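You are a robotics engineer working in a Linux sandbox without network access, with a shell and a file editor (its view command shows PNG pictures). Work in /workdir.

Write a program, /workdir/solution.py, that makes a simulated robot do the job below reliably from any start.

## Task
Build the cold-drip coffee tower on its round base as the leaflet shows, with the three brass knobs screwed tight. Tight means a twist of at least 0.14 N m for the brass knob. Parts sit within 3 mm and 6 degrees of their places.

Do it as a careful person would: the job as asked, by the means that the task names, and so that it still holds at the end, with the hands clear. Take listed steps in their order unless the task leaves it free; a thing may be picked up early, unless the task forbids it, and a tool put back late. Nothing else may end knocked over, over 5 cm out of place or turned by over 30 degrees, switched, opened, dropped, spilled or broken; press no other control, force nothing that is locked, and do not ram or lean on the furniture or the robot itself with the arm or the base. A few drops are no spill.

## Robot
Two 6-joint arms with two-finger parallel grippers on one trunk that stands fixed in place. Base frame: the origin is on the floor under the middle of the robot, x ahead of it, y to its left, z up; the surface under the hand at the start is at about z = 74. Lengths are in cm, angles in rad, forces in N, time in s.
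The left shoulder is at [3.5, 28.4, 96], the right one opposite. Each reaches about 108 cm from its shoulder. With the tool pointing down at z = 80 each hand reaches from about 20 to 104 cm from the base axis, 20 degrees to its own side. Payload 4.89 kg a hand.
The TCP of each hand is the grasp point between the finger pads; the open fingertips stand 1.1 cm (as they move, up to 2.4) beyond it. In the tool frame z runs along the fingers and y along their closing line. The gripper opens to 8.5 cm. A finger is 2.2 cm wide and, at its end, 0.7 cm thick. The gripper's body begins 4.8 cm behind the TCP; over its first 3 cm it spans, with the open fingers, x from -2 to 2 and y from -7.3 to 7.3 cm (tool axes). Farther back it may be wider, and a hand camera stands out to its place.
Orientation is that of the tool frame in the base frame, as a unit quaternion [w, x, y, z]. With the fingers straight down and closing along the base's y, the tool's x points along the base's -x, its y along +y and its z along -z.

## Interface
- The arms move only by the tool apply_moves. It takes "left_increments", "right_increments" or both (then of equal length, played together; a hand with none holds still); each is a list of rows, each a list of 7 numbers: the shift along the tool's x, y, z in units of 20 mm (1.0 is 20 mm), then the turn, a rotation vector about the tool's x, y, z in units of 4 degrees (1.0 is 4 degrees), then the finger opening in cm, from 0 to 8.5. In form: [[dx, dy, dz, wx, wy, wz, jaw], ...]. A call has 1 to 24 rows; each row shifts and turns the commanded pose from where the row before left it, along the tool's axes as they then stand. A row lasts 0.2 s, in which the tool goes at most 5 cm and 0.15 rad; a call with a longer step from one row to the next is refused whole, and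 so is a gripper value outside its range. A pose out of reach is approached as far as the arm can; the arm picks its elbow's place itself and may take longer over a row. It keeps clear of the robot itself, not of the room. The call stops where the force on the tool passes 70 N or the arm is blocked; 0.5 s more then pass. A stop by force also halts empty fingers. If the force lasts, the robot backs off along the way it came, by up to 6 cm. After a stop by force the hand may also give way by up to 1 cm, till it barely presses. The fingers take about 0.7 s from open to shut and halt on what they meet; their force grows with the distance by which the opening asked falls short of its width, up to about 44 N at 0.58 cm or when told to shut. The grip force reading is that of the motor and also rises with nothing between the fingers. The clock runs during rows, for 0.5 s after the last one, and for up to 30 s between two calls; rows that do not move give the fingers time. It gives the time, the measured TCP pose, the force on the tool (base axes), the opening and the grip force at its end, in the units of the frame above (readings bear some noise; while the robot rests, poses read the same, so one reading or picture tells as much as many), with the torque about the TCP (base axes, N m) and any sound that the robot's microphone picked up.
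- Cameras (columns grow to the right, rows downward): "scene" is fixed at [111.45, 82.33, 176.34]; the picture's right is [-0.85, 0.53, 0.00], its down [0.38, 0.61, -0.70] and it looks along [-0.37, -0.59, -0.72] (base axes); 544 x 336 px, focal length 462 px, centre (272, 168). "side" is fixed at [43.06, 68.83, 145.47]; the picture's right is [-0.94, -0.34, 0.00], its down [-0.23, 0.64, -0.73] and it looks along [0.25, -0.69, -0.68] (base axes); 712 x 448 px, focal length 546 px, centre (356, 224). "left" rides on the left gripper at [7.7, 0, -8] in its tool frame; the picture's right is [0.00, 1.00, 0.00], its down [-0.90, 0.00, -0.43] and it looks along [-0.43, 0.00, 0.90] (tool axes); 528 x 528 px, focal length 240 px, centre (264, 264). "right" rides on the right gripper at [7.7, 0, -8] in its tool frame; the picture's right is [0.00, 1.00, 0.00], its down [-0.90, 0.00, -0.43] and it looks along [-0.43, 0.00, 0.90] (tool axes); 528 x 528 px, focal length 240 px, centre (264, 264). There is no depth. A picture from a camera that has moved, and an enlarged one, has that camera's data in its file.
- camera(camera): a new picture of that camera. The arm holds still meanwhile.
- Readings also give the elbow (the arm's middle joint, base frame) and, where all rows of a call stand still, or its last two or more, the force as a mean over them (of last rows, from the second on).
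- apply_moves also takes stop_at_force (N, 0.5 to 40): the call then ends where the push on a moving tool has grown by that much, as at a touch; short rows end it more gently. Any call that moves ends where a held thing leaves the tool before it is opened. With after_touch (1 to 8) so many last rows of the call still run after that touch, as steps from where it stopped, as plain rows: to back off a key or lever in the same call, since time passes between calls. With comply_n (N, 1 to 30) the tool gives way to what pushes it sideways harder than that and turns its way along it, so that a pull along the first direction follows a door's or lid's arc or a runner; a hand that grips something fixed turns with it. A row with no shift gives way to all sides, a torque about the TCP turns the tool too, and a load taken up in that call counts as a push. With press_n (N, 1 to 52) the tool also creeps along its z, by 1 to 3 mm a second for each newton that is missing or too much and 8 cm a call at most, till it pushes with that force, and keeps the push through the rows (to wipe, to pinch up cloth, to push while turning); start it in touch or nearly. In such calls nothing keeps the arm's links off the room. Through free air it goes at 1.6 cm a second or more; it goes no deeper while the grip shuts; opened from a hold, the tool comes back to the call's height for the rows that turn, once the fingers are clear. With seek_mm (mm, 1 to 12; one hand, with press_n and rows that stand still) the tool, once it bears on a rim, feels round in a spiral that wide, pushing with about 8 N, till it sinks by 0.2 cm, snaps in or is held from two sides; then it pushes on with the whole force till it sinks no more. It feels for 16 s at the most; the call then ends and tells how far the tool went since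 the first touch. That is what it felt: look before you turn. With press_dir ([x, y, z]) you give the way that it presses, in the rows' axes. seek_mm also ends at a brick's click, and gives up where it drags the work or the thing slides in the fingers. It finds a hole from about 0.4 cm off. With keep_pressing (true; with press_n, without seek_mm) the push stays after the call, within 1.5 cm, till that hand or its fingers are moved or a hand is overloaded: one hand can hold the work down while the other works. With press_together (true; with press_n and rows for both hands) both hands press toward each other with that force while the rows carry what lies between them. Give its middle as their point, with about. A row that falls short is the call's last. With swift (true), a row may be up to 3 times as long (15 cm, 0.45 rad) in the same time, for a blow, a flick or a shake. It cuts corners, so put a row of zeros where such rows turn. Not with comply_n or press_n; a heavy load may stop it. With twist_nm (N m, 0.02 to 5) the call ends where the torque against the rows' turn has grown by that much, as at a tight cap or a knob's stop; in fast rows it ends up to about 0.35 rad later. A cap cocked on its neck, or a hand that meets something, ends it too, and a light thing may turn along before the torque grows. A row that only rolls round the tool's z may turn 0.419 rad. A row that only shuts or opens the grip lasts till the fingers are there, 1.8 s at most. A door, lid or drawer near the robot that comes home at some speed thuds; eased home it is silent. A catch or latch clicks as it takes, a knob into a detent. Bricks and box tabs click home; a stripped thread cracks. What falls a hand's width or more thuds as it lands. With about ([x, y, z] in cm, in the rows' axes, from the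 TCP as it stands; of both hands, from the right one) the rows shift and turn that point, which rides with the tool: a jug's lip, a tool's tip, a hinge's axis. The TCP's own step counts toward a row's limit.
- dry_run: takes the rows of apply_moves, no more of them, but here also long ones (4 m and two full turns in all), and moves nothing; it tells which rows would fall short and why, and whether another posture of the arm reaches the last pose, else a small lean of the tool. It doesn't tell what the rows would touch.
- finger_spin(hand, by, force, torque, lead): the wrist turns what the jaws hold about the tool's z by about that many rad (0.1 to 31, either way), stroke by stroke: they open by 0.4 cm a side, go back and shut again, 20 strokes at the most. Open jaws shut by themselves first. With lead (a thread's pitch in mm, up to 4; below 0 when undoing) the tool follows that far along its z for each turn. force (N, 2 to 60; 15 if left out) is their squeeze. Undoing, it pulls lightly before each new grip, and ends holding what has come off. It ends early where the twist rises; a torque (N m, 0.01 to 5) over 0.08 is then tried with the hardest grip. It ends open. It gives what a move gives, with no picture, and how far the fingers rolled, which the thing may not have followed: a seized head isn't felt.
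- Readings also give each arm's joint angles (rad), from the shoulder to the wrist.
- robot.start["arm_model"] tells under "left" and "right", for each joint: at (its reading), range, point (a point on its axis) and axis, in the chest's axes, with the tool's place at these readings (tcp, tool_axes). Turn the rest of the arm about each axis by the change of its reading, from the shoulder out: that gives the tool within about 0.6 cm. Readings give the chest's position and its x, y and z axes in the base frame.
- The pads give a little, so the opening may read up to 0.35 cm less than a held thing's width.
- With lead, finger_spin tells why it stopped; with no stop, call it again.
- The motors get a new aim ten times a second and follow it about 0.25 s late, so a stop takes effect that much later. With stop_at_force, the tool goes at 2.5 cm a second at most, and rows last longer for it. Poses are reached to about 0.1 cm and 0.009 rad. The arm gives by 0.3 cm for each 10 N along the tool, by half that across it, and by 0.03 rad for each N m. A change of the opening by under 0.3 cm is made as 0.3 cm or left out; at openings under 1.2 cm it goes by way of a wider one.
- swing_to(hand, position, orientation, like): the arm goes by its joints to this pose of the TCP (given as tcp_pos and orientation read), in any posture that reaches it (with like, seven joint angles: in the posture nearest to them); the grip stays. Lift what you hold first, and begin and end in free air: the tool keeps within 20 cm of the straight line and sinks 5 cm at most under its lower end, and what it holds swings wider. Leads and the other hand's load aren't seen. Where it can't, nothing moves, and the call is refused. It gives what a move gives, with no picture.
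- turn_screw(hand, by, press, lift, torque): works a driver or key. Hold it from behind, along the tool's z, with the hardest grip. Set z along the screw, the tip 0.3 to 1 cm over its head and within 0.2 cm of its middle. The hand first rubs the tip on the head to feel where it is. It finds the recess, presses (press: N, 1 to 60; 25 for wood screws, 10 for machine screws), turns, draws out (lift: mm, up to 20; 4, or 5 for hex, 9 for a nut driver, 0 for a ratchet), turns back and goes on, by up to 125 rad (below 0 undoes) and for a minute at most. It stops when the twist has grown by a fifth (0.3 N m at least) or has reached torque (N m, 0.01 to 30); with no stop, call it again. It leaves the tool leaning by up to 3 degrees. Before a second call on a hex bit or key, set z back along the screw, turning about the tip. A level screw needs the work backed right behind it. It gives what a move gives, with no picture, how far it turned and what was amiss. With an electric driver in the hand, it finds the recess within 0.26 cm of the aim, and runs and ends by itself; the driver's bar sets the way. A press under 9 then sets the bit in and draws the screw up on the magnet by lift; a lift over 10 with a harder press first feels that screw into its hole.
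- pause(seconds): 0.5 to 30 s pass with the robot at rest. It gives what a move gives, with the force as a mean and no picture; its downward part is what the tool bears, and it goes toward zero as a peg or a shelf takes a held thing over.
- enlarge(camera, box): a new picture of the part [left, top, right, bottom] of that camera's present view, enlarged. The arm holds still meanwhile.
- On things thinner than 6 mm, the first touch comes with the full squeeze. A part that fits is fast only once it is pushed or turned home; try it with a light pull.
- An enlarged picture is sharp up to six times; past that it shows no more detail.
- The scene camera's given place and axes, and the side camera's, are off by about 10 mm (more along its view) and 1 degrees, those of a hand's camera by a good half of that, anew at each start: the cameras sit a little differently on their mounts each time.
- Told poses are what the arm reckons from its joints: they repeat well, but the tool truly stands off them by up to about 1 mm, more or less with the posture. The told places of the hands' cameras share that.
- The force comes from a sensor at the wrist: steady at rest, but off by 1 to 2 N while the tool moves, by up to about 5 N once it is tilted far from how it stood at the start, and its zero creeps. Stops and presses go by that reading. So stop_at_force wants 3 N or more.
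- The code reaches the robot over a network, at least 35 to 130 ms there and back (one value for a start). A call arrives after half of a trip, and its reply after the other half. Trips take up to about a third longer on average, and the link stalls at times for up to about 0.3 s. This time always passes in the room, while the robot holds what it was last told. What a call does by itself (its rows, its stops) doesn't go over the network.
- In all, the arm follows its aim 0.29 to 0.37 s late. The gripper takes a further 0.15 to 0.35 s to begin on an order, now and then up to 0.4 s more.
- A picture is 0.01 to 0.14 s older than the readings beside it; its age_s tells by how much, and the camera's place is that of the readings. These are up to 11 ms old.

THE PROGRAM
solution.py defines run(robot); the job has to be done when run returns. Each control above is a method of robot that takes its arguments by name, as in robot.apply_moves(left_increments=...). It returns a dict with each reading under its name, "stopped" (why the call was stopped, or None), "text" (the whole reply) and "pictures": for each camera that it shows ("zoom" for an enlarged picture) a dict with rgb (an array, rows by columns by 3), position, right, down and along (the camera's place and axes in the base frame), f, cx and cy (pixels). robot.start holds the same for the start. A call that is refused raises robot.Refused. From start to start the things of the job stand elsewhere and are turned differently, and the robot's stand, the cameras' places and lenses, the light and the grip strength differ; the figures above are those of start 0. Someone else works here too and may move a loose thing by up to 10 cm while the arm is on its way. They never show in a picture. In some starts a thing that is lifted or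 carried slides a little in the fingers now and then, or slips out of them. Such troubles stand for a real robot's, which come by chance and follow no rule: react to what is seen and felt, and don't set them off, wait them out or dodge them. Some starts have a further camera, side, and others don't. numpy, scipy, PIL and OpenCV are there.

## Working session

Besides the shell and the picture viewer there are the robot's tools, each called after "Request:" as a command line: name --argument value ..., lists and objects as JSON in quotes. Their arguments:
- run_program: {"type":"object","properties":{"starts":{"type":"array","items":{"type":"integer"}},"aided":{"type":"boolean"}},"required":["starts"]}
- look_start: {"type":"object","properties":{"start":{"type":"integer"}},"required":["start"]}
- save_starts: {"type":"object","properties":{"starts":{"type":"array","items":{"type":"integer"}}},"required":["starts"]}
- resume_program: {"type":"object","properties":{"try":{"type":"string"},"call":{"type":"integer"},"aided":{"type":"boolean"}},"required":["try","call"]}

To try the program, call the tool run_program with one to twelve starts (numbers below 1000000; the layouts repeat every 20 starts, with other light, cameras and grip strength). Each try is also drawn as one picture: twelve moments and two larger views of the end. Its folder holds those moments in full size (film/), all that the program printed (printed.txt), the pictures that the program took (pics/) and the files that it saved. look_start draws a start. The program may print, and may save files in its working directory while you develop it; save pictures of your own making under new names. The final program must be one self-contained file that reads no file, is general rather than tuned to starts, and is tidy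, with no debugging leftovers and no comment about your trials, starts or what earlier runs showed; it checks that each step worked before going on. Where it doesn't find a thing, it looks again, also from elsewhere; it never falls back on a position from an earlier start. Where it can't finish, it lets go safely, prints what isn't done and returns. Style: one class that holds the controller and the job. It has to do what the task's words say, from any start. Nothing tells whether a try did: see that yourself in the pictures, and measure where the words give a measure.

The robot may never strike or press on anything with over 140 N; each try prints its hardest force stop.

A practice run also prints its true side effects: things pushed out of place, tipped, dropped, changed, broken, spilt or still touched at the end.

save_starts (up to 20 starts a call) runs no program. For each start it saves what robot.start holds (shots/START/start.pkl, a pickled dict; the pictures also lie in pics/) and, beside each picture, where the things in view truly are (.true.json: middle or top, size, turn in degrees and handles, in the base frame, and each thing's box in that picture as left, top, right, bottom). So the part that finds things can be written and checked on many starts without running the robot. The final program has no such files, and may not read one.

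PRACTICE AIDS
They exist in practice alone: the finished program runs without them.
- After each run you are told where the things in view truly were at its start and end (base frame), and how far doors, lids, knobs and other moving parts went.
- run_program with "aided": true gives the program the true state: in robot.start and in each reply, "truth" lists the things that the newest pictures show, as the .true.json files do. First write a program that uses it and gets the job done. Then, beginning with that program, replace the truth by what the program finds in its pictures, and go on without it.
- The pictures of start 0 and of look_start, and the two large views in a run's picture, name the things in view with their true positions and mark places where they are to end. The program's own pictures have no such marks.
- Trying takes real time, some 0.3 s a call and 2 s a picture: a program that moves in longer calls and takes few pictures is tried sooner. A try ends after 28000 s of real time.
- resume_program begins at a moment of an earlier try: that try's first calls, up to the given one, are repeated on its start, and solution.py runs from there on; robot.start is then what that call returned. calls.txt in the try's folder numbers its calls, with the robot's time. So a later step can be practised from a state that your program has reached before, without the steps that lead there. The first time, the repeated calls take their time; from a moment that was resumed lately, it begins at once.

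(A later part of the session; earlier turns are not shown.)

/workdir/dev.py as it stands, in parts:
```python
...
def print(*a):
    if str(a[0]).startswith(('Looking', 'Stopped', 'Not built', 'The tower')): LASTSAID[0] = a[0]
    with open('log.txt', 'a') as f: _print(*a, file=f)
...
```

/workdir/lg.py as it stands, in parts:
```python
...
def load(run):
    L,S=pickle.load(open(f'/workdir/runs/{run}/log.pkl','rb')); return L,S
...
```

```bash
cd /workdir && cat rec.sh sm.sh; cat dev.py; cat off.py
```

```text
#!/bin/bash
# recoveries in a run: from each trouble to the next CHECK
awk '/^FORCED|^Looking/{on=1} on&&/FORCED|NEAR|RELOC|DRAG|NO WAY|^Looking|^Stopped|REJECTED|CHECK|^==|CAUGHT|SLID/{print} /tower moved/&&!/0\. 0\. 0\./{print} /CHECK/&&!/REJ/{on=0}' /workdir/runs/$1/log.txt | sed 's/ cpu[ 0-9]*/ /; s/  */ /g; s/-0\. /0 /g; s/\. / /g; s/\.\]/]/g; s/\[ /[/g' | cut -c1-150 | head -${2:-40}
#!/bin/bash
# summary of a run's logs
for d in /workdir/runs/$1_start*; do echo "--- $(basename $d): $(grep -ac CHECK $d/log.txt) checks; dry $(grep -ac DRY $d/log.txt); caught: $(grep -ao 'CAUGHT.*' $d/log.txt | cut -c8- | uniq -c | tr -s ' \n' ' ') $(grep -a ^calls $d/log.txt)"; grep -a "^Looking\|^Stopped\|^Not built\|Error\|^ended\|REJECTED" $d/log.txt | uniq | cut -c1-150 | head -${2:-12}; done


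# ================= development only
import pickle, time, traceback, base64, zlib
np.set_printoptions(precision=2, suppress=True, linewidth=200)
LOG = []; STATES = {}
_print = print
LASTSAID = ['']
def print(*a):
    if str(a[0]).startswith(('Looking', 'Stopped', 'Not built', 'The tower')): LASTSAID[0] = a[0]
    with open('log.txt', 'a') as f: _print(*a, file=f)
class Spy:
    def __init__(s, robot):
        s.r, s.start, s.n, s.Refused = robot, robot.start, 0, robot.Refused
        if 'left_orientation' not in s.start: s.start = pickle.loads(zlib.decompress(base64.b64decode(STATE[1])))['reading']
    def __getattr__(s, name):
        def f(**kw):
            t0 = time.time(); r = getattr(s.r, name)(**kw); s.n += 1; r['real'] = time.time() - t0
            h = kw.get('hand') or ('left' if 'left_increments' in kw else 'right')
            LOG.append(('call', s.n, name, kw, {k: v for k, v in r.items() if k != 'pictures'}))
            extra = [l for l in r['text'].split('\n') if not any(l.startswith(p) for p in ('t:', 'left_', 'right_', 'chest', 'left joints', 'right joints'))]
            if name == 'dry_run':
                if 'every row' not in r['text']: print('   #%d DRY %s' % (s.n, r['text'][:12] + r['text'][r['text'].find('('):][:90]))
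            elif name not in ('enlarge', 'camera') and (r['stopped'] or extra or name != 'apply_moves' or 'press_n' in kw):
                print('   #%d %s %s z%.2f F%s gap%.2f %s %s' % (s.n, name[:6], {k: v for k, v in kw.items() if 'incr' not in k and k != 'press_dir'}, r[h + '_tcp_pos'][2], r[h + '_ft_force'], r[h + '_finger_gap'], (r['stopped'] or '')[:18], ' | '.join(e for e in extra if 'changed by as much' not in e)[:400]))
            return r
        return f
_fit = fit
def fit(views, form, pose, prior, *a, **k):
    out = _fit(views, form, pose, prior, *a, **k)
    if QUIET[0] == 0 and views:
        name = next((n for n in SHAPES if SHAPES[n] is form), '?')
        LOG.append(('fit', [dict((x, y) for x, y in vars(v).items() if x != 'image') for v in views], name, pose, out, prior, a, k.get('frame'), [(t.name, t.pose) for t in k.get('screens', ())]))
        d = out[0] @ inverse(pose)
        print('      fit %s %s q%.2f d%s r%s' % (name, [v.n for v in views], out[1], (out[0][:3, 3] - pose[:3, 3]) * 10, np.degrees(turn_vector(d)).round(1)))
    return out
_fs = fit_shelf
def fit_shelf(views, form, pose, screens):
    QUIET[0] += 1; out = _fs(views, form, pose, screens); QUIET[0] -= 1
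    fit(views, form, out[0], FIXED, (0.1,), screens=screens); return out
_fj = fit_jointly
def fit_jointly(own, side, unknowns, screens, *a):
    before = [u[0].pose for u in unknowns]; s0 = side.pose
    _fj(own, side, unknowns, screens, *a)
    for (p, prior, frame), b in zip(unknowns, before):
        LOG.append(('fit', [dict((x, y) for x, y in vars(v).items() if x != 'image') for v in (own, side)], p.name, b, (p.pose, p.trust), prior, a, frame, [(t.name, t.pose) for t in screens if t is not p]))
    p = unknowns[0][0]
    print('      joint %s [%d, %d] q%.2f d%s r%s' % (p.name, own.n, side.n, p.trust, (p.pose - before[0])[:3, 3] * 10, np.degrees(turn_vector(p.pose @ inverse(before[0]))).round(1)), ' '.join('%.2f' % u[0].trust for u in unknowns[1:]))
QUIET = [0]; INSP = [0]; CATCH = [0]
def hush(name):
    f = getattr(TowerBuilder, name)
    def g(self, *a, **k):
        QUIET[0] += 1
        try: return f(self, *a, **k)
        finally: QUIET[0] -= 1
    setattr(TowerBuilder, name, g)
for _n in ('find_base', 'identify', 'read_layout', 'measure', 'find_tower', 'look_near'): hush(_n)
def say(p): return '%s mid%s axis%s q%.2f' % (p.name, middle_of(p).round(1), p.pose[:3, 2].round(2), p.trust)
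class Dev(TowerBuilder):
    def look(self, *a, **k):
        v = TowerBuilder.look(self, *a, **k); v.n = self.robot.n
        LOG.append(('view', dict((x, y) for x, y in vars(v).items() if x != 'image')))
        return v
    def identify(self, views, grid):
        before = list(self.loose); d = TowerBuilder.identify(self, views, grid)
        print('identify', [v.n for v in views], ' '.join('%s%s%.2f' % (p.name[:5], p.pose[:2, 3].round(1), p.trust) for p in self.loose if not any(p is q for q in before)), 'MISSING', self.missing(), ' '.join('%s%s%.2f' % (p.name[:5], p.pose[:2, 3].round(), p.trust) for p in d[:3]))
        return d
    def views_of(self, *a):
        self.lastviews = TowerBuilder.views_of(self, *a); return self.lastviews
    def look_near(self, name, place, *a):
        t = time.process_time(); p = TowerBuilder.look_near(self, name, place, *a); vs = vars(self).pop('lastviews')
        LOG.append(('fit', [dict((x, y) for x, y in vars(v).items() if x != 'image') for v in vs], p.name, p.pose, (p.pose, p.trust), None, place, None, [(t.name, t.pose) for t in self.things()]))
        print('  NEAR', place.round(1), [v.n for v in vs], say(p), 'cpu %.0f' % (time.process_time() - t)); return p
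    def search(self, views):
        print('  SEARCH', [v.n for v in views], self.missing()); self.save(); TowerBuilder.search(self, views)
    def calibrate(self, hand, *a):
        b = TowerBuilder.calibrate(self, hand, *a); print('calib', hand, b.pose[:3, 3], '%.2f' % b.trust); return b
    def relocate(self, part):
        self.save(); print('  RELOCATE at', self.robot.n, say(part)); ok = TowerBuilder.relocate(self, part)
        if not ok: print('  NO WAY')
        return ok
    def plan_drag(self, part):
        p = TowerBuilder.plan_drag(self, part)
        if p: print('  DRAG', p.hand, '%.1f' % p.grade, np.degrees(steering(p.hand, p.tool)[3:]).round(), p.shift)
        return p
    def pick(self, p, *a):
        s = steering(p.hand, p.part.pose @ p.grip); e = steering(p.hand, p.goal @ p.grip)
        print('== %s #%d t%.0f cpu%.0f %s grade %.1f pick %s lean %s yaw %.0f goal %s axis %s lean %s yaw %.0f' % (p.part.name, self.robot.n, self.reading['t'], time.process_time(), p.hand, p.grade, s[:3].round(1), np.degrees(s[3:5]).round(), np.degrees(s[5]), p.goal[:3, 3].round(1), p.goal[:3, 2].round(1), np.degrees(e[3:5]).round(), np.degrees(e[5])))
        TowerBuilder.pick(self, p, *a)
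    def inspect(self):
        INSP[0] = 1
        try: TowerBuilder.inspect(self)
        finally: INSP[0] = 0
    def check(self, hand, part, step):
        CATCH[0] *= INSP[0]; TowerBuilder.check(self, hand, part, step); e = inverse(seat_on(self.tower, step)) @ part.pose
        print('   %s %s q%.2f mm%s lean %.1f' % ('inspect' if INSP[0] else 'CHECK', part.name, part.trust, e[:3, 3] * 10, np.degrees(lean_of(e))), '' if step.number in self.tower else 'REJECTED')
    def take_stock(self):
        self.save(); print('STOCK at', self.robot.n, LASTSAID[0])
        for c in ('scene',): self.robot.camera(camera=c)
        if any(w in LASTSAID[0] for w in HALT):
            for c in ('left', 'right'): self.robot.camera(camera=c)
            raise SystemError('halt ' + LASTSAID[0])
        TowerBuilder.take_stock(self)
    def measure(self, hand, step, widely):
        p = self.held[hand]; before = p.in_tool
        TowerBuilder.measure(self, hand, step, widely)
        d = p.in_tool @ inverse(before); c = (tip_length(self.gap(hand)) - HOLDS[p.name].depth) * Z
        shift, r = (carry(d, c) - c) * 10, np.degrees(turn_vector(d))
        print('    %s hand %s q%.2f mm%s r%s' % ('SLID' if norm(shift) > 2.5 or norm(r) > 2 else '    ', p.name, p.trust, shift.round(1), r.round(1)))
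    def find_tower(self):
        b = self.tower[0].pose; TowerBuilder.find_tower(self); print('tower moved', (self.tower[0].pose - b)[:3, 3])
    def save(self):
        STATES[self.robot.n] = pickle.dumps({k: slim(v) for k, v in vars(self).items() if k not in ('robot', 'lastviews', 'reading', 'find_base')} | {'reading': {k: v for k, v in self.reading.items() if k != 'pictures'}})
    def advance(self, step):
        self.save()
        if step.number > LAST or time.time() - T0 > LIMIT: raise SystemError('last')
        TowerBuilder.advance(self, step)
    def travel(self, hand, goal, *a):
        p = self.held[hand]; n = self.steps_left()[0].number if self.tower and self.steps_left() else 0
        if p and n in DROPS and STEPS[n].name == p.name: self.share = DROPS.pop(n)
        TowerBuilder.travel(self, hand, goal, *a)
    def play(self, hand, poses, **o):
        if 'share' in vars(self):
            share = vars(self).pop('share'); rows = rows_through([*poses, poses[-1]], 0.0); k = int(share * len(rows)); p = self.held[hand]
            rows += [[0] * 7 for _ in range(max(k + 8 - len(rows), 0))]
            for r in rows[k:k + 3]: r[6] = min(HOLDS[p.name].width + 0.6, 8.5)
            print('FORCED DROP', p.name, 'row', k, 'of', len(rows), poses[min(k, len(poses) - 1)][:3, 3].round())
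            for i in range(0, len(rows), 24): self.reading = self.robot.apply_moves(**{hand + '_increments': rows[i:i + 24]})
            self.aim[hand] = self.tool(hand); self.held[hand] = None
            raise RuntimeError(f"the {p.name} slipped out of the fingers")
        return TowerBuilder.play(self, hand, poses, **o)
    def feel_down(self, hand, *a):
        ok = TowerBuilder.feel_down(self, hand, *a); step = self.steps_left()[0]
        if self.held[hand] and self.held[hand].name == step.name and self.over_tower((self.tool(hand) @ self.held[hand].in_tool)[:3, 3]):
            h = self.over_seat(hand, step); print('      over seat %.2f' % h, 'CAUGHT ' + step.name if not ok and h > step.home else '')
            CATCH[0] += not ok and h > step.home
            if CATCH[0] > 16: raise SystemError('too many catches')
        return ok
    def set_jaw(self, hand, o):
        TowerBuilder.set_jaw(self, hand, o)
        if o == 0: print('      gap %.2f F%s' % (self.gap(hand), self.reading[hand + '_ft_force']))
    def let_go(self, hand, part):
        if self.held[hand] and part.name == self.steps_left()[0].name: print('      release over seat %.2f' % self.over_seat(hand, self.steps_left()[0]))
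        TowerBuilder.let_go(self, hand, part)
def slim(v):
    if isinstance(v, dict): return {k: slim(x) for k, x in v.items()}
    if isinstance(v, np.ndarray) and v.size > 9999: return v.astype(bool)
    if isinstance(v, list): return [slim(x) for x in v]
    if isinstance(v, Record) and hasattr(v, 'form'): return Record(**{**vars(v), 'form': None})
    return v
HALT = (); STATE = None; LAST = 99; DROPS = {}; T0 = time.time(); LIMIT = 5400
def RESUME(b): pass
def SETUP(b): pass
def revive(b):
    if isinstance(b.tower, list):
        b.tower = dict(enumerate(b.tower)); vars(b).pop('lost', None); b.failed_grips = []; b.wary = False; old = True
    else: old = False
    b.clutter = None if b.clutter is None else b.clutter.astype(np.float32)
    for p in b.things() + [p for p in b.held.values() if p]: p.form = SHAPES[p.name]
    for part in b.loose if old else (): b.clutter[norm((b.whole_table() - middle_of(part))[..., :2]) < spread_of(part) + 1] = bool(part.form.sockets)
MANY = {}
def run(robot):
    global STATE, LAST
    if MANY: *STATE, LAST = MANY[min(MANY, key=lambda k: norm(np.subtract(k, [*robot.start['left_tcp_pos'], *robot.start['right_tcp_pos']])))]
    b = Dev(Spy(robot)); t = time.time()
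    try:
        SETUP(b)
        if STATE:
            n, blob = STATE; b.robot.n = n
            vars(b).update(pickle.loads(zlib.decompress(base64.b64decode(blob)))); revive(b)
            b.find_base = lambda: None
            RESUME(b)
        b.run()
    except SystemError as e: print('ended:', e); _print('ended:', e)
    except Exception: print(traceback.format_exc()); _print(traceback.format_exc()[-150:])
    print('calls', b.robot.n, 'real %.0f s' % (time.time() - t), 'cpu %.0f' % time.process_time())
    pickle.dump((LOG, STATES), open('log.pkl', 'wb'))
from lg import *
import lg, dv
exec(open('/workdir/src/50_builder.py').read(), vars(dv))
from dv import *
def state(run,n=None):
    L,S=load(run); n=max(S) if n is None else n
    b=TowerBuilder.__new__(TowerBuilder); vars(b).update(pickle.loads(S[n]))
    old=isinstance(b.tower,list)
    if old: b.tower=dict(enumerate(b.tower)); b.failed_grips=[]; b.wary=False
    for p in b.things()+getattr(b,'lost',[])+[p for p in b.held.values() if p]: p.form=SHAPES[p.name]
    if getattr(b,'clutter',None) is not None: b.clutter=b.clutter.astype(np.float32)
    for part in b.loose if old else (): b.clutter[norm((b.whole_table() - middle_of(part))[..., :2]) < spread_of(part) + 1] = bool(part.form.sockets)
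    return b,L
def getviews(run,L,ns,b):
    V=views(run,L); out=[]
    for n in ns:
        v=view_of(run,V[n]); v.pose=v.told@b.mount[v.hand]; v.table=b.table_tint[v.hand]; out.append(v)
    return out
def say(p): return '%s mid%s axis%s q%.2f' % (p.name, middle_of(p).round(1), p.pose[:3, 2].round(2), p.trust)
def sayplan(p):
    if not p: return None
    s = steering(p.hand, p.part.pose @ p.grip); e = steering(p.hand, p.goal @ p.grip)
    return '%s %s grade %.1f grip z%.1f tilt %.0f pick %s lean %s yaw %.0f goal %s axis %s lean %s yaw %.0f' % (p.part.name, p.hand, p.grade, p.grip[2,3], np.degrees(np.arccos(-p.grip[2,2])), s[:3].round(1), np.degrees(s[3:5]).round(), np.degrees(s[5]), p.goal[:3, 3].round(1), p.goal[:3, 2].round(1), np.degrees(e[3:5]).round(), np.degrees(e[5]))
def tool_of(r,h):
    w,*v=r[h+'_orientation']; return pose_of(r[h+'_tcp_pos'],Rotation.from_quat([*v,w]).as_matrix())
def paths_of(L,lo,hi):
    last=None
    for e in L:
        if e[0]=='call' and 'left_orientation' in e[4]:
            if last and lo<=e[1]<=hi and e[2]=='apply_moves':
                h='left' if 'left_increments' in e[3] else 'right'; P=[tool_of(last,h)]
                for r in e[3][h+'_increments']: P.append(P[-1]@pose_of(2*np.array(r[:3]),turn(np.radians(4*np.array(r[3:6])))))
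                yield e[1],h,np.array(P),e[4]
            last=e[4]
```

```bash
cd /workdir && grep -n "== funnel" runs/029_start419/log.txt; awk '/== carafe/{on=1} on' runs/029_start419/log.txt | cut -c1-170 | head -90
```

```text
38:== funnel #130 t173 cpu22 right grade 16.3 pick [ 59.2 -17.1  76.9] lean [-0. -0.] yaw 0 goal [67.   0.3 83.8] axis [0. 0. 1.] lean [0. 0.] yaw 29
== carafe #105 t142 cpu20 left grade 17.4 pick [83.8  5.6 80.6] lean [-0. -0.] yaw -20 goal [66.9 -0.  77.1] axis [-0.  0.  1.] lean [-0. -0.] yaw -31
      fit carafe [108] q0.68 d[0.22 1.75 0.02] r[-0. -0.  0.]
      fit carafe [111] q0.65 d[0.17 0.25 0.02] r[-0. -0.  0.]
      gap 5.75 F[-0.1, 0.2, -0.4]
      joint base [117, 118] q0.84 d[0.57 2.87 0.6 ] r[ 0.  -0.  -0.2] 
      joint carafe [117, 118] q0.64 d[-0.11  0.38 -0.  ] r[-0.1 -0.   0. ] 0.84
         hand carafe q0.64 mm[-0.4  1.4 -0.1] r[ 0.   0.1 -0. ]
      joint base [120, 121] q0.87 d[-0.01  0.01  0.03] r[0.  0.  0.1] 
      joint carafe [120, 121] q0.67 d[-0.36  0.63  0.34] r[0.  0.1 0. ] 0.86
         hand carafe q0.67 mm[ 0.6  0.4 -0.3] r[ 0.   0.1 -0. ]
   #124 apply_ {'stop_at_force': 5.0} z83.81 F[0.0, 0.0, 0.7] gap5.75 stopped in row 11  
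      over seat 0.10 
      release over seat 0.10
      joint base [127, 128] q0.88 d[ 0.01 -0.19 -0.01] r[ 0.   0.  -0.1] 
      joint carafe [127, 128] q0.79 d[-0.15  0.15  1.1 ] r[0.5 0.4 0. ] 0.87
   CHECK carafe q0.70 mm[0.26 0.04 0.87] lean 0.0 
== funnel #130 t173 cpu22 right grade 16.3 pick [ 59.2 -17.1  76.9] lean [-0. -0.] yaw 0 goal [67.   0.3 83.8] axis [0. 0. 1.] lean [0. 0.] yaw 29
      fit funnel [133] q0.91 d[-1.64  0.7   0.01] r[-0. -0.  0.]
      fit funnel [136] q0.90 d[-0.31  0.08  0.01] r[-0. -0. -0.]
      gap 5.80 F[-0.3, 0.3, 0.6]
      joint carafe [144, 145] q0.68 d[-0.36 -1.35  0.11] r[ 0.  0. -0.] 
      joint funnel [144, 145] q0.80 d[-0.53 -0.19  0.59] r[-0.2  0.5 -0. ] 0.67
         hand funnel q0.80 mm[-0.1  0.3  0.5] r[-0.  -0.6 -0. ]
      joint carafe [147, 148] q0.67 d[ 0.09 -0.06 -0.08] r[0. 0. 0.] 
      joint funnel [147, 148] q0.81 d[-0.41 -0.23  0.05] r[-0.1  0.2  0. ] 0.68
         hand funnel q0.81 mm[ 0.4 -0.  -0. ] r[-0.   0.3 -0. ]
   #153 apply_ {'stop_at_force': 5.0} z87.50 F[-0.1, -0.1, 1.8] gap5.80 stopped in row 13  
      over seat 0.69 CAUGHT funnel
      joint carafe [155, 156] q0.69 d[ 0.3   0.18 -0.03] r[0. 0. 0.] 
      joint funnel [155, 156] q0.81 d[-0.08 -0.04  0.1 ] r[-0.  0.  0.] 0.68
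         hand funnel q0.81 mm[-0.3  0.  -0. ] r[-0. -0. -0.]
   #161 apply_ {'stop_at_force': 5.0} z87.49 F[-0.2, 0.4, 1.5] gap5.80 stopped in row 13  
      over seat 0.68 CAUGHT funnel
      joint carafe [163, 164] q0.69 d[ 0.4   0.19 -0.02] r[0. 0. 0.] 
      joint funnel [163, 164] q0.81 d[-0.33 -0.1   0.36] r[-0.1  0.2 -0. ] 0.68
         hand funnel q0.81 mm[-0.   0.2  0.2] r[-0.  -0.2 -0. ]
   #169 apply_ {'stop_at_force': 5.0} z87.50 F[0.0, 0.3, 1.4] gap5.80 stopped in row 14  
      over seat 0.67 CAUGHT funnel
      joint carafe [171, 172] q0.68 d[ 0.37 -0.23  0.02] r[0. 0. 0.] 
      joint funnel [171, 172] q0.80 d[-0.05 -0.06  0.08] r[-0.  0. -0.] 0.68
         hand funnel q0.80 mm[-0.1 -0.4 -0.5] r[-0.  0.  0.]
   #177 apply_ {'stop_at_force': 5.0} z87.49 F[0.2, 0.1, 1.1] gap5.80 stopped in row 13  
      over seat 0.69 CAUGHT funnel
      joint carafe [179, 180] q0.68 d[ 0.17  0.09 -0.02] r[0. 0. 0.] 
      joint funnel [179, 180] q0.82 d[-0.13  0.02  0.1 ] r[-0.   0.1  0. ] 0.68
         hand funnel q0.82 mm[0.1 0.6 0.3] r[-0.   0.2 -0. ]
   #185 apply_ {'stop_at_force': 5.0} z87.50 F[0.1, 0.2, 1.2] gap5.80 stopped in row 13  
      over seat 0.67 CAUGHT funnel
      joint carafe [187, 188] q0.69 d[ 0.63 -0.11 -0.02] r[0. 0. 0.] 
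      joint funnel [187, 188] q0.80 d[-0.08 -0.08  0.12] r[-0.   0.1 -0. ] 0.69
         hand funnel q0.80 mm[ 0.1 -0.3 -0.1] r[-0.  0.  0.]
   #193 apply_ {'stop_at_force': 5.0} z87.50 F[-0.3, 0.3, 1.6] gap5.80 stopped in row 14  
      over seat 0.67 CAUGHT funnel
      joint carafe [195, 196] q0.68 d[ 0.48 -0.01 -0.07] r[0. 0. 0.] 
      joint funnel [195, 196] q0.80 d[-0.26 -0.12  0.29] r[-0.1  0.2 -0. ] 0.69
         hand funnel q0.80 mm[-0.1 -0.1 -0.1] r[-0.  -0.1  0. ]
   #201 apply_ {'stop_at_force': 5.0} z87.51 F[0.0, 0.3, 1.0] gap5.80 stopped in row 12  
      over seat 0.70 CAUGHT funnel
      joint carafe [203, 204] q0.69 d[ 0.26 -0.19 -0.06] r[0. 0. 0.] 
      joint funnel [203, 204] q0.82 d[-0.07 -0.06  0.09] r[-0.   0.1 -0. ] 0.68
         hand funnel q0.82 mm[ 0.  -0.2 -0.1] r[-0.  -0.1  0. ]
   #209 apply_ {'stop_at_force': 5.0} z87.50 F[0.0, 0.4, 1.0] gap5.80 stopped in row 13  
      over seat 0.70 CAUGHT funnel
      joint carafe [211, 212] q0.69 d[ 0.21  0.15 -0.06] r[0. 0. 0.] 
      joint funnel [211, 212] q0.82 d[-0.18 -0.04  0.18] r[-0.1  0.1 -0. ] 0.69
         hand funnel q0.82 mm[ 0.2  0.3 -0. ] r[-0.  0. -0.]
   #214 apply_ {'stop_at_force': 5.0} z87.50 F[-0.2, 0.4, 1.0] gap5.80 stopped in row 13  
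      over seat 0.70 CAUGHT funnel
      joint carafe [216, 217] q0.70 d[ 0.43 -0.17 -0.05] r[0. 0. 0.] 
      joint funnel [216, 217] q0.81 d[-0.08 -0.07  0.1 ] r[-0.   0.1 -0. ] 0.69
         hand funnel q0.81 mm[-0.5 -0.4  0.1] r[-0.  0.  0.]
   #222 apply_ {'stop_at_force': 5.0} z87.51 F[0.3, 0.6, 1.2] gap5.80 stopped in row 12  
      over seat 0.70 CAUGHT funnel
      joint carafe [224, 225] q0.69 d[0.33 0.13 0.01] r[0. 0. 0.] 
      joint funnel [224, 225] q0.80 d[-0.11 -0.02  0.11] r[-0.1  0.1 -0. ] 0.69
         hand funnel q0.80 mm[ 0.2  0.2 -0.1] r[-0.   0.2 -0. ]
   #230 apply_ {'stop_at_force': 5.0} z87.49 F[0.3, 0.4, 1.3] gap5.80 stopped in row 13  
      over seat 0.69 CAUGHT funnel
      joint carafe [232, 233] q0.66 d[ 0.09 -0.07 -0.12] r[0. 0. 0.] 
      joint funnel [232, 233] q0.81 d[-0.07 -0.02  0.07] r[-0.   0.1 -0. ] 0.70
         hand funnel q0.81 mm[0.2 0.1 0.2] r[-0.  0. -0.]
   #238 apply_ {'stop_at_force': 5.0} z87.48 F[0.3, 0.4, 0.8] gap5.80 stopped in row 13  
      over seat 0.67 CAUGHT funnel
      joint carafe [240, 241] q0.65 d[ 0.38 -0.08 -0.11] r[0. 0. 0.] 
      joint funnel [240, 241] q0.80 d[-0.09 -0.07  0.12] r[-0.   0.1 -0. ] 0.68
         hand funnel q0.80 mm[ 0.2 -0.3  0.1] r[-0.  -0.1 -0. ]
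   #246 apply_ {'stop_at_force': 5.0} z87.49 F[0.0, 0.4, 1.0] gap5.80 stopped in row 14  
      over seat 0.67 CAUGHT funnel
      joint carafe [248, 249] q0.64 d[1.01 0.19 0.02] r[-0.  0.  0.] 
      joint funnel [248, 249] q0.80 d[-0.17 -0.02  0.16] r[-0.1  0.1 -0. ] 0.66
```

```bash
cd /workdir && cat src/20_shapes.py
```

```text
# ---------------------------------------------------------------- the parts

SOCKET_RADIUS = 6.2     # of the circle on which the square sockets lie
SOCKET_HALF = 0.64
EDGE_STEP = 0.2         # between the points that sample an edge


def circle_edge(radius, z):
    angles = np.linspace(0, 2 * np.pi, int(np.clip(2 * np.pi * radius / EDGE_STEP, 16, 120)), False)
    return np.hstack([radius * radial(angles) + z * Z, radial(angles + np.pi / 2)])


def straight_edge(start, end):
    count = int(np.clip(norm(end - start) / EDGE_STEP, 3, 30))
    points = start + np.linspace(0, 1, count + 2)[1:-1, None] * (end - start)
    return np.hstack([points, np.tile(unit(end - start), (count, 1))])


def square_corners(half, middle, yaw=0.0):
    return middle + half * np.sqrt(2) * radial(yaw + np.pi / 4 + np.arange(4) * np.pi / 2)


def square_edge(half, middle, yaw=0.0):
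    corners = square_corners(half, middle, yaw)
    return np.vstack([straight_edge(corners[i - 1], corners[i]) for i in range(4)])


def socket_angles(count):
    return np.arange(count) * 2 * np.pi / count


def shape(rounds=(), squares=(), bores=(), cones=(), sockets=0, dome=0.0, glass=False, tint=(0, 0, 0)):
    """A part made of round and square pieces and bores, each (radius or half width, from z, to z).

    A cone also has its radius at the top. tint is how the part differs from the table in brightness,
    redness and yellowness. The result has the part's edges, and points all over it as its body.
    """
    flanks = [(*piece, piece[0]) for piece in rounds] + list(cones)
    height = max(piece[2] for piece in (*flanks, *squares))
    circles = {circle for low, bottom, top, high in flanks for circle in ((low, bottom), (high, top))}
    edges = [circle_edge(*circle) for circle in sorted(circles)] + [circle_edge(r, top) for r, _, top in bores]
    for half, bottom, top in squares:
        edges += [square_edge(half, bottom * Z), square_edge(half, top * Z)]
        edges += [straight_edge(c + bottom * Z, c + top * Z) for c in square_corners(half, 0 * Z)]
    edges += [square_edge(SOCKET_HALF, SOCKET_RADIUS * radial(a) + height * Z, a) for a in socket_angles(sockets)]
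    radius = max([piece[0] for piece in rounds] + [piece[0] * np.sqrt(2) for piece in squares])
    edges = np.vstack(edges)
    rings = [r * radial(socket_angles(12)) + z * Z for r, bottom, top in rounds for z in np.arange(bottom, top, 1.5)]
    body = np.vstack([edges[::4, :3], *rings, np.linspace(0, height + dome, 12)[:, None] * Z])
    return Record(rounds=rounds, squares=squares, bores=bores, flanks=flanks, sockets=sockets, dome=dome,
                  glass=glass, edges=edges, body=body, height=height + dome, radius=radius, tint=np.array(tint))


WOOD, GLASS, BRASS = (-0.6, 0.45, 0.05), (-0.05, -0.17, -0.2), (-0.3, 0.06, 0.55)
SHAPES = {
    "base": shape([(8.8, 0, 2.4)], bores=[(2.97, 2.0, 2.4)], sockets=3, tint=WOOD),
    "coaster": shape([(2.91, 0, 1.2)], tint=(0.0, 0.1, 0.08)),
    "carafe": shape([(2.89, 0, 7.3)], bores=[(2.58, 0.4, 7.3)], glass=True, tint=GLASS),
    "funnel": shape([(2.5, 0, 0.8), (2.86, 0.8, 1.85)], tint=(-0.8, -0.25, -0.5)),
    "long post": shape(squares=[(0.6, 0, 1.1), (0.97, 1.1, 13.62), (0.6, 13.62, 14.6)], tint=WOOD),
    "middle shelf": shape([(7.97, 0, 1.38)], bores=[(2.37, 0, 1.38)], sockets=6, tint=WOOD),
    "brew cylinder": shape([(2.29, 0, 8.5), (2.9, 3.55, 4.1)], bores=[(1.99, 0.4, 8.5)], glass=True, tint=GLASS),
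    "basket": shape([(1.9, 0.2, 5.6), (2.5, 5.6, 6.7)], bores=[(1.85, 5.4, 6.7)], tint=(0.2, -0.28, -0.55)),
    "shower disk": shape([(1.74, 0, 0.75), (2.5, 0.75, 1.58)], tint=(0.5, -0.2, -0.38)),
    "short post": shape([(0.3, 11.6, 13.05)], [(0.6, 0, 1.1), (0.97, 1.1, 10.6), (0.6, 10.6, 11.55)], tint=WOOD),
    "top shelf": shape([(7.97, 0, 1.38)], bores=[(2.37, 0, 1.38)], sockets=3, tint=WOOD),
    "knob": shape([(1.03, 0, 1.28), (0.31, 0, 0.5)], dome=1.03, tint=BRASS),
    "flask": shape([(2.29, 0, 2.15), (2.89, 2.15, 10.0)], bores=[(2.57, 2.4, 10.0), (0.44, 0.4, 3.97)],
                   cones=[(0.89, 0.4, 3.92, 0.89)], glass=True, tint=GLASS),
    "valve stem": shape([(0.39, 0.6, 10.8), (0.59, 10.8, 12.7)], cones=[(0.1, 0, 0.6, 0.39), (0.59, 12.7, 13.2, 0.42)],
                        tint=BRASS),
    "flask lid": shape([(2.49, 0, 0.8), (2.87, 0.8, 1.85)], bores=[(0.69, 0, 1.85)], tint=WOOD),
    "rack": shape(squares=[(5.55, 0, 3.0)]),
}
RACK = [(name, (u, v, 1.9)) for name, v in (("long post", -3), ("short post", 3)) for u in (-6, 0, 6)]
RACK.append(("valve stem", (10.2, 0, 0.7)))
EITHER_WAY_UP = ("coaster", "long post", "middle shelf", "top shelf")


def part_at(name, pose, trust=1.0):
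    return Record(name=name, form=SHAPES[name], pose=pose, trust=trust)


def middle_of(part):
    return carry(part.pose, part.form.height / 2 * Z)


def body_of(part):
    return carry(part.pose, part.form.body)


def spread_of(part):
    """How far a part extends from its middle, seen from above."""
    return norm((body_of(part) - middle_of(part))[:, :2]).max()


def gap_between(part, other):
    return cdist(body_of(part), body_of(other)).min()


def surest(sightings):
    return max(sightings, key=lambda part: part.trust)


def end_for_end(part):
    """The pose of a part turned over about the middle of its longest piece."""
    _, bottom, top = max((*part.form.rounds, *part.form.squares), key=lambda piece: piece[2] - piece[1])
    return part.pose @ pose_of((bottom + top) * Z, turn(np.pi * X))


def resting(form, axes, place):
    """The pose in which a part with these axes has its middle over a place and its lowest point level with it."""
    return pose_of(place - np.append(form.height / 2 * axes[:2, 2], (form.body @ axes[2]).min()), axes)


def depth_in(form, points):
    """How deep points, in the part's frame, lie inside it; negative outside."""
    z, round_r, square_r = points[..., 2], norm(points[..., :2]), np.abs(points[..., :2]).max(-1)
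    depth = np.full(z.shape, -np.inf)
    for pieces, r in ((form.rounds, round_r), (form.squares, square_r)):
        for size, bottom, top in pieces:
            depth = np.maximum(depth, np.minimum(size - r, np.minimum(z - bottom, top - z)))
    if form.dome:
        depth = np.maximum(depth, form.dome - norm(points - (form.height - form.dome) * Z))
    for size, bottom, _ in form.bores:
        depth = np.minimum(depth, np.maximum(round_r - size, bottom - z if bottom else -np.inf))
    return depth


def outline(form, eye):
    """The edges (points and directions) that an eye sees of a part, all in the part's frame."""
    edges = [form.edges]
    for low, bottom, top, high in form.flanks:
        if norm(eye[:2]) > 1.1 * low:
            for side in radial(bearing(eye) + np.array([-1, 1]) * np.arccos(low / norm(eye[:2]))):
                edges.append(straight_edge(low * side + bottom * Z, high * side + top * Z))
    if form.dome:
        middle = (form.height - form.dome) * Z
        sight = unit(eye - middle)
        across = unit(np.cross(Z, sight))
        axes = np.array([across, np.cross(sight, across), sight])
        arc = circle_edge(form.dome, 0)
        arc = arc[arc[:, 1] > 0]
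        edges.append(np.hstack([arc[:, :3] @ axes + middle, arc[:, 3:] @ axes]))
    edges = np.vstack(edges)
    if not form.glass:
        edges = edges[depth_in(form, sight_lines(edges[:, :3], eye)).max(1) < 0.01]
    return edges[:, :3], edges[:, 3:]


def sight_lines(points, eye):
    distances = np.concatenate([np.geomspace(0.06, 3, 16), np.arange(3.8, 24, 0.8)])
    return points[:, None] + np.minimum(distances, norm(eye - points)[:, None])[..., None] * unit(eye - points)[:, None]
```

```bash
cd /workdir && cat lg.py | head -60; python3 - <<'E'
from off import *
L,S=load('029_start419')
for e in L:
    if e[0]=='fit' and e[2] in('carafe','funnel','base') and e[1] and 115<e[1][0]['n']<200:
        print([v['n'] for v in e[1]], e[2], e[3][:3,3].round(2), e[4][0][:3,3].round(2), '%.2f'%e[4][1], np.degrees(e[4][0][:2,2]).round(1))
E
```

```text
from dv import *
import functools
@functools.cache
def load(run):
    L,S=pickle.load(open(f'/workdir/runs/{run}/log.pkl','rb')); return L,S
import functools,os
@functools.cache
def paths(run):
    ns=[e[1] for e in load(run)[0] if e[0]=='call' and e[2]=='enlarge']
    fs=sorted(glob.glob(f'/workdir/runs/{run}/pics/*_zoom.png'),key=lambda f:int(os.path.basename(f).split('_')[0]))
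    if len(fs)!=len(ns): print('count',len(fs),len(ns))
    return dict(zip(ns[::-1],fs[::-1]))
def path_of(run,n): return paths(run)[n]
def view_of(run,d):
    v=Record(**d); v.rgb=np.array(Image.open(path_of(run,v.n)).convert('RGB')); v.image=colour_planes(v.rgb); return v
def views(run,L): return {e[1]['n']:e[1] for e in L if e[0]=='view'}
def show(run,ns,w=None,cols=4,scale=1):
    L,S=load(run); ims=[]
    for n in ns:
        fs=[e for e in L if e[0]=='fit' and any(v['n']==n for v in e[1])]
        if not fs: ims.append(view_of(run,views(run,L)[n]).rgb); continue
        a=None
        for e in fs:
            v=view_of(run,[v for v in e[1] if v['n']==n][0])
            if a is not None: v.rgb=a
            a=draw(v,[(SHAPES[e[2]],e[4][0])],1,[part_at(*t) for t in e[8]])
        ims.append(a)
    grid([i[::-1,::-1] for i in ims],min(cols,len(ims)),w=w)
if __name__=='__main__':
    import sys; show(sys.argv[1],[int(x) for x in sys.argv[2:]],cols=3 if len(sys.argv)<9 else 4,w=None if len(sys.argv)<9 else 440)
[117, 118] base [66.93 -0.01 73.9 ] [66.99  0.27 73.96] 0.84 [-0.  0.]
[117, 118] carafe [66.99  0.08 79.19] [66.98  0.12 79.19] 0.64 [ 0.  -0.3]
[117, 118] base [66.99  0.27 73.96] [66.98  0.28 73.97] 0.84 [-0.  0.]
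[120, 121] base [66.98  0.28 73.97] [66.98  0.28 73.98] 0.87 [-0. -0.]
[120, 121] carafe [66.96  0.28 78.02] [66.92  0.34 78.05] 0.67 [ 0.1 -0.3]
[120, 121] base [66.98  0.28 73.98] [66.98  0.29 73.99] 0.86 [-0. -0.]
[127, 128] base [66.98  0.29 73.99] [66.98  0.27 73.99] 0.88 [-0. -0.]
[127, 128] carafe [66.98  0.29 77.19] [66.96  0.3  77.3 ] 0.79 [ 0.4 -0.5]
[127, 128] base [66.98  0.27 73.99] [66.98  0.28 74.01] 0.87 [-0. -0.]
[133] funnel [ 59.16 -17.12  74.  ] [ 59.   -17.05  74.  ] 0.91 [-0.  0.]
[136] funnel [ 59.   -17.05  74.  ] [ 58.97 -17.04  74.  ] 0.90 [-0.  0.]
[144, 145] carafe [66.96  0.3  77.3 ] [66.93  0.17 77.31] 0.68 [ 0. -0.]
[144, 145] funnel [66.98  0.36 86.42] [66.93  0.34 86.48] 0.80 [-0.7 -0.1]
[144, 145] carafe [66.93  0.17 77.31] [66.89  0.13 77.33] 0.67 [ 0. -0.]
[147, 148] carafe [66.89  0.13 77.33] [66.9   0.12 77.32] 0.67 [ 0. -0.]
[147, 148] funnel [66.88  0.15 85.24] [66.84  0.12 85.25] 0.81 [0.2 0. ]
[147, 148] carafe [66.9   0.12 77.32] [66.88  0.12 77.32] 0.68 [ 0. -0.]
[155, 156] carafe [66.88  0.12 77.32] [66.91  0.14 77.32] 0.69 [ 0. -0.]
[155, 156] funnel [66.86  0.16 85.23] [66.85  0.16 85.24] 0.81 [0.2 0. ]
[155, 156] carafe [66.91  0.14 77.32] [66.87  0.14 77.33] 0.68 [ 0. -0.]
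[163, 164] carafe [66.87  0.14 77.33] [66.91  0.16 77.33] 0.69 [ 0. -0.]
[163, 164] funnel [66.88  0.2  85.16] [66.85  0.19 85.2 ] 0.81 [-0.2 -0.1]
[163, 164] carafe [66.91  0.16 77.33] [66.88  0.15 77.33] 0.68 [ 0. -0.]
[171, 172] carafe [66.88  0.15 77.33] [66.92  0.13 77.33] 0.68 [ 0. -0.]
[171, 172] funnel [66.88  0.21 85.23] [66.88  0.21 85.24] 0.80 [0.2 0.2]
[171, 172] carafe [66.92  0.13 77.33] [66.88  0.13 77.34] 0.68 [ 0. -0.]
[179, 180] carafe [66.88  0.13 77.34] [66.89  0.14 77.34] 0.68 [ 0. -0.]
[179, 180] funnel [66.86  0.22 85.23] [66.85  0.23 85.24] 0.82 [ 0.  -0.1]
[179, 180] carafe [66.89  0.14 77.34] [66.87  0.14 77.35] 0.68 [ 0. -0.]
[187, 188] carafe [66.87  0.14 77.35] [66.93  0.13 77.34] 0.69 [ 0. -0.]
[187, 188] funnel [66.85  0.11 85.25] [66.84  0.1  85.26] 0.80 [0.1 0.2]
[187, 188] carafe [66.93  0.13 77.34] [66.9   0.13 77.35] 0.69 [ 0. -0.]
[195, 196] carafe [66.9   0.13 77.35] [66.95  0.13 77.35] 0.68 [ 0. -0.]
[195, 196] funnel [66.9   0.07 85.2 ] [66.87  0.06 85.23] 0.80 [0.  0.1]
[195, 196] carafe [66.95  0.13 77.35] [66.91  0.12 77.35] 0.69 [ 0. -0.]
```

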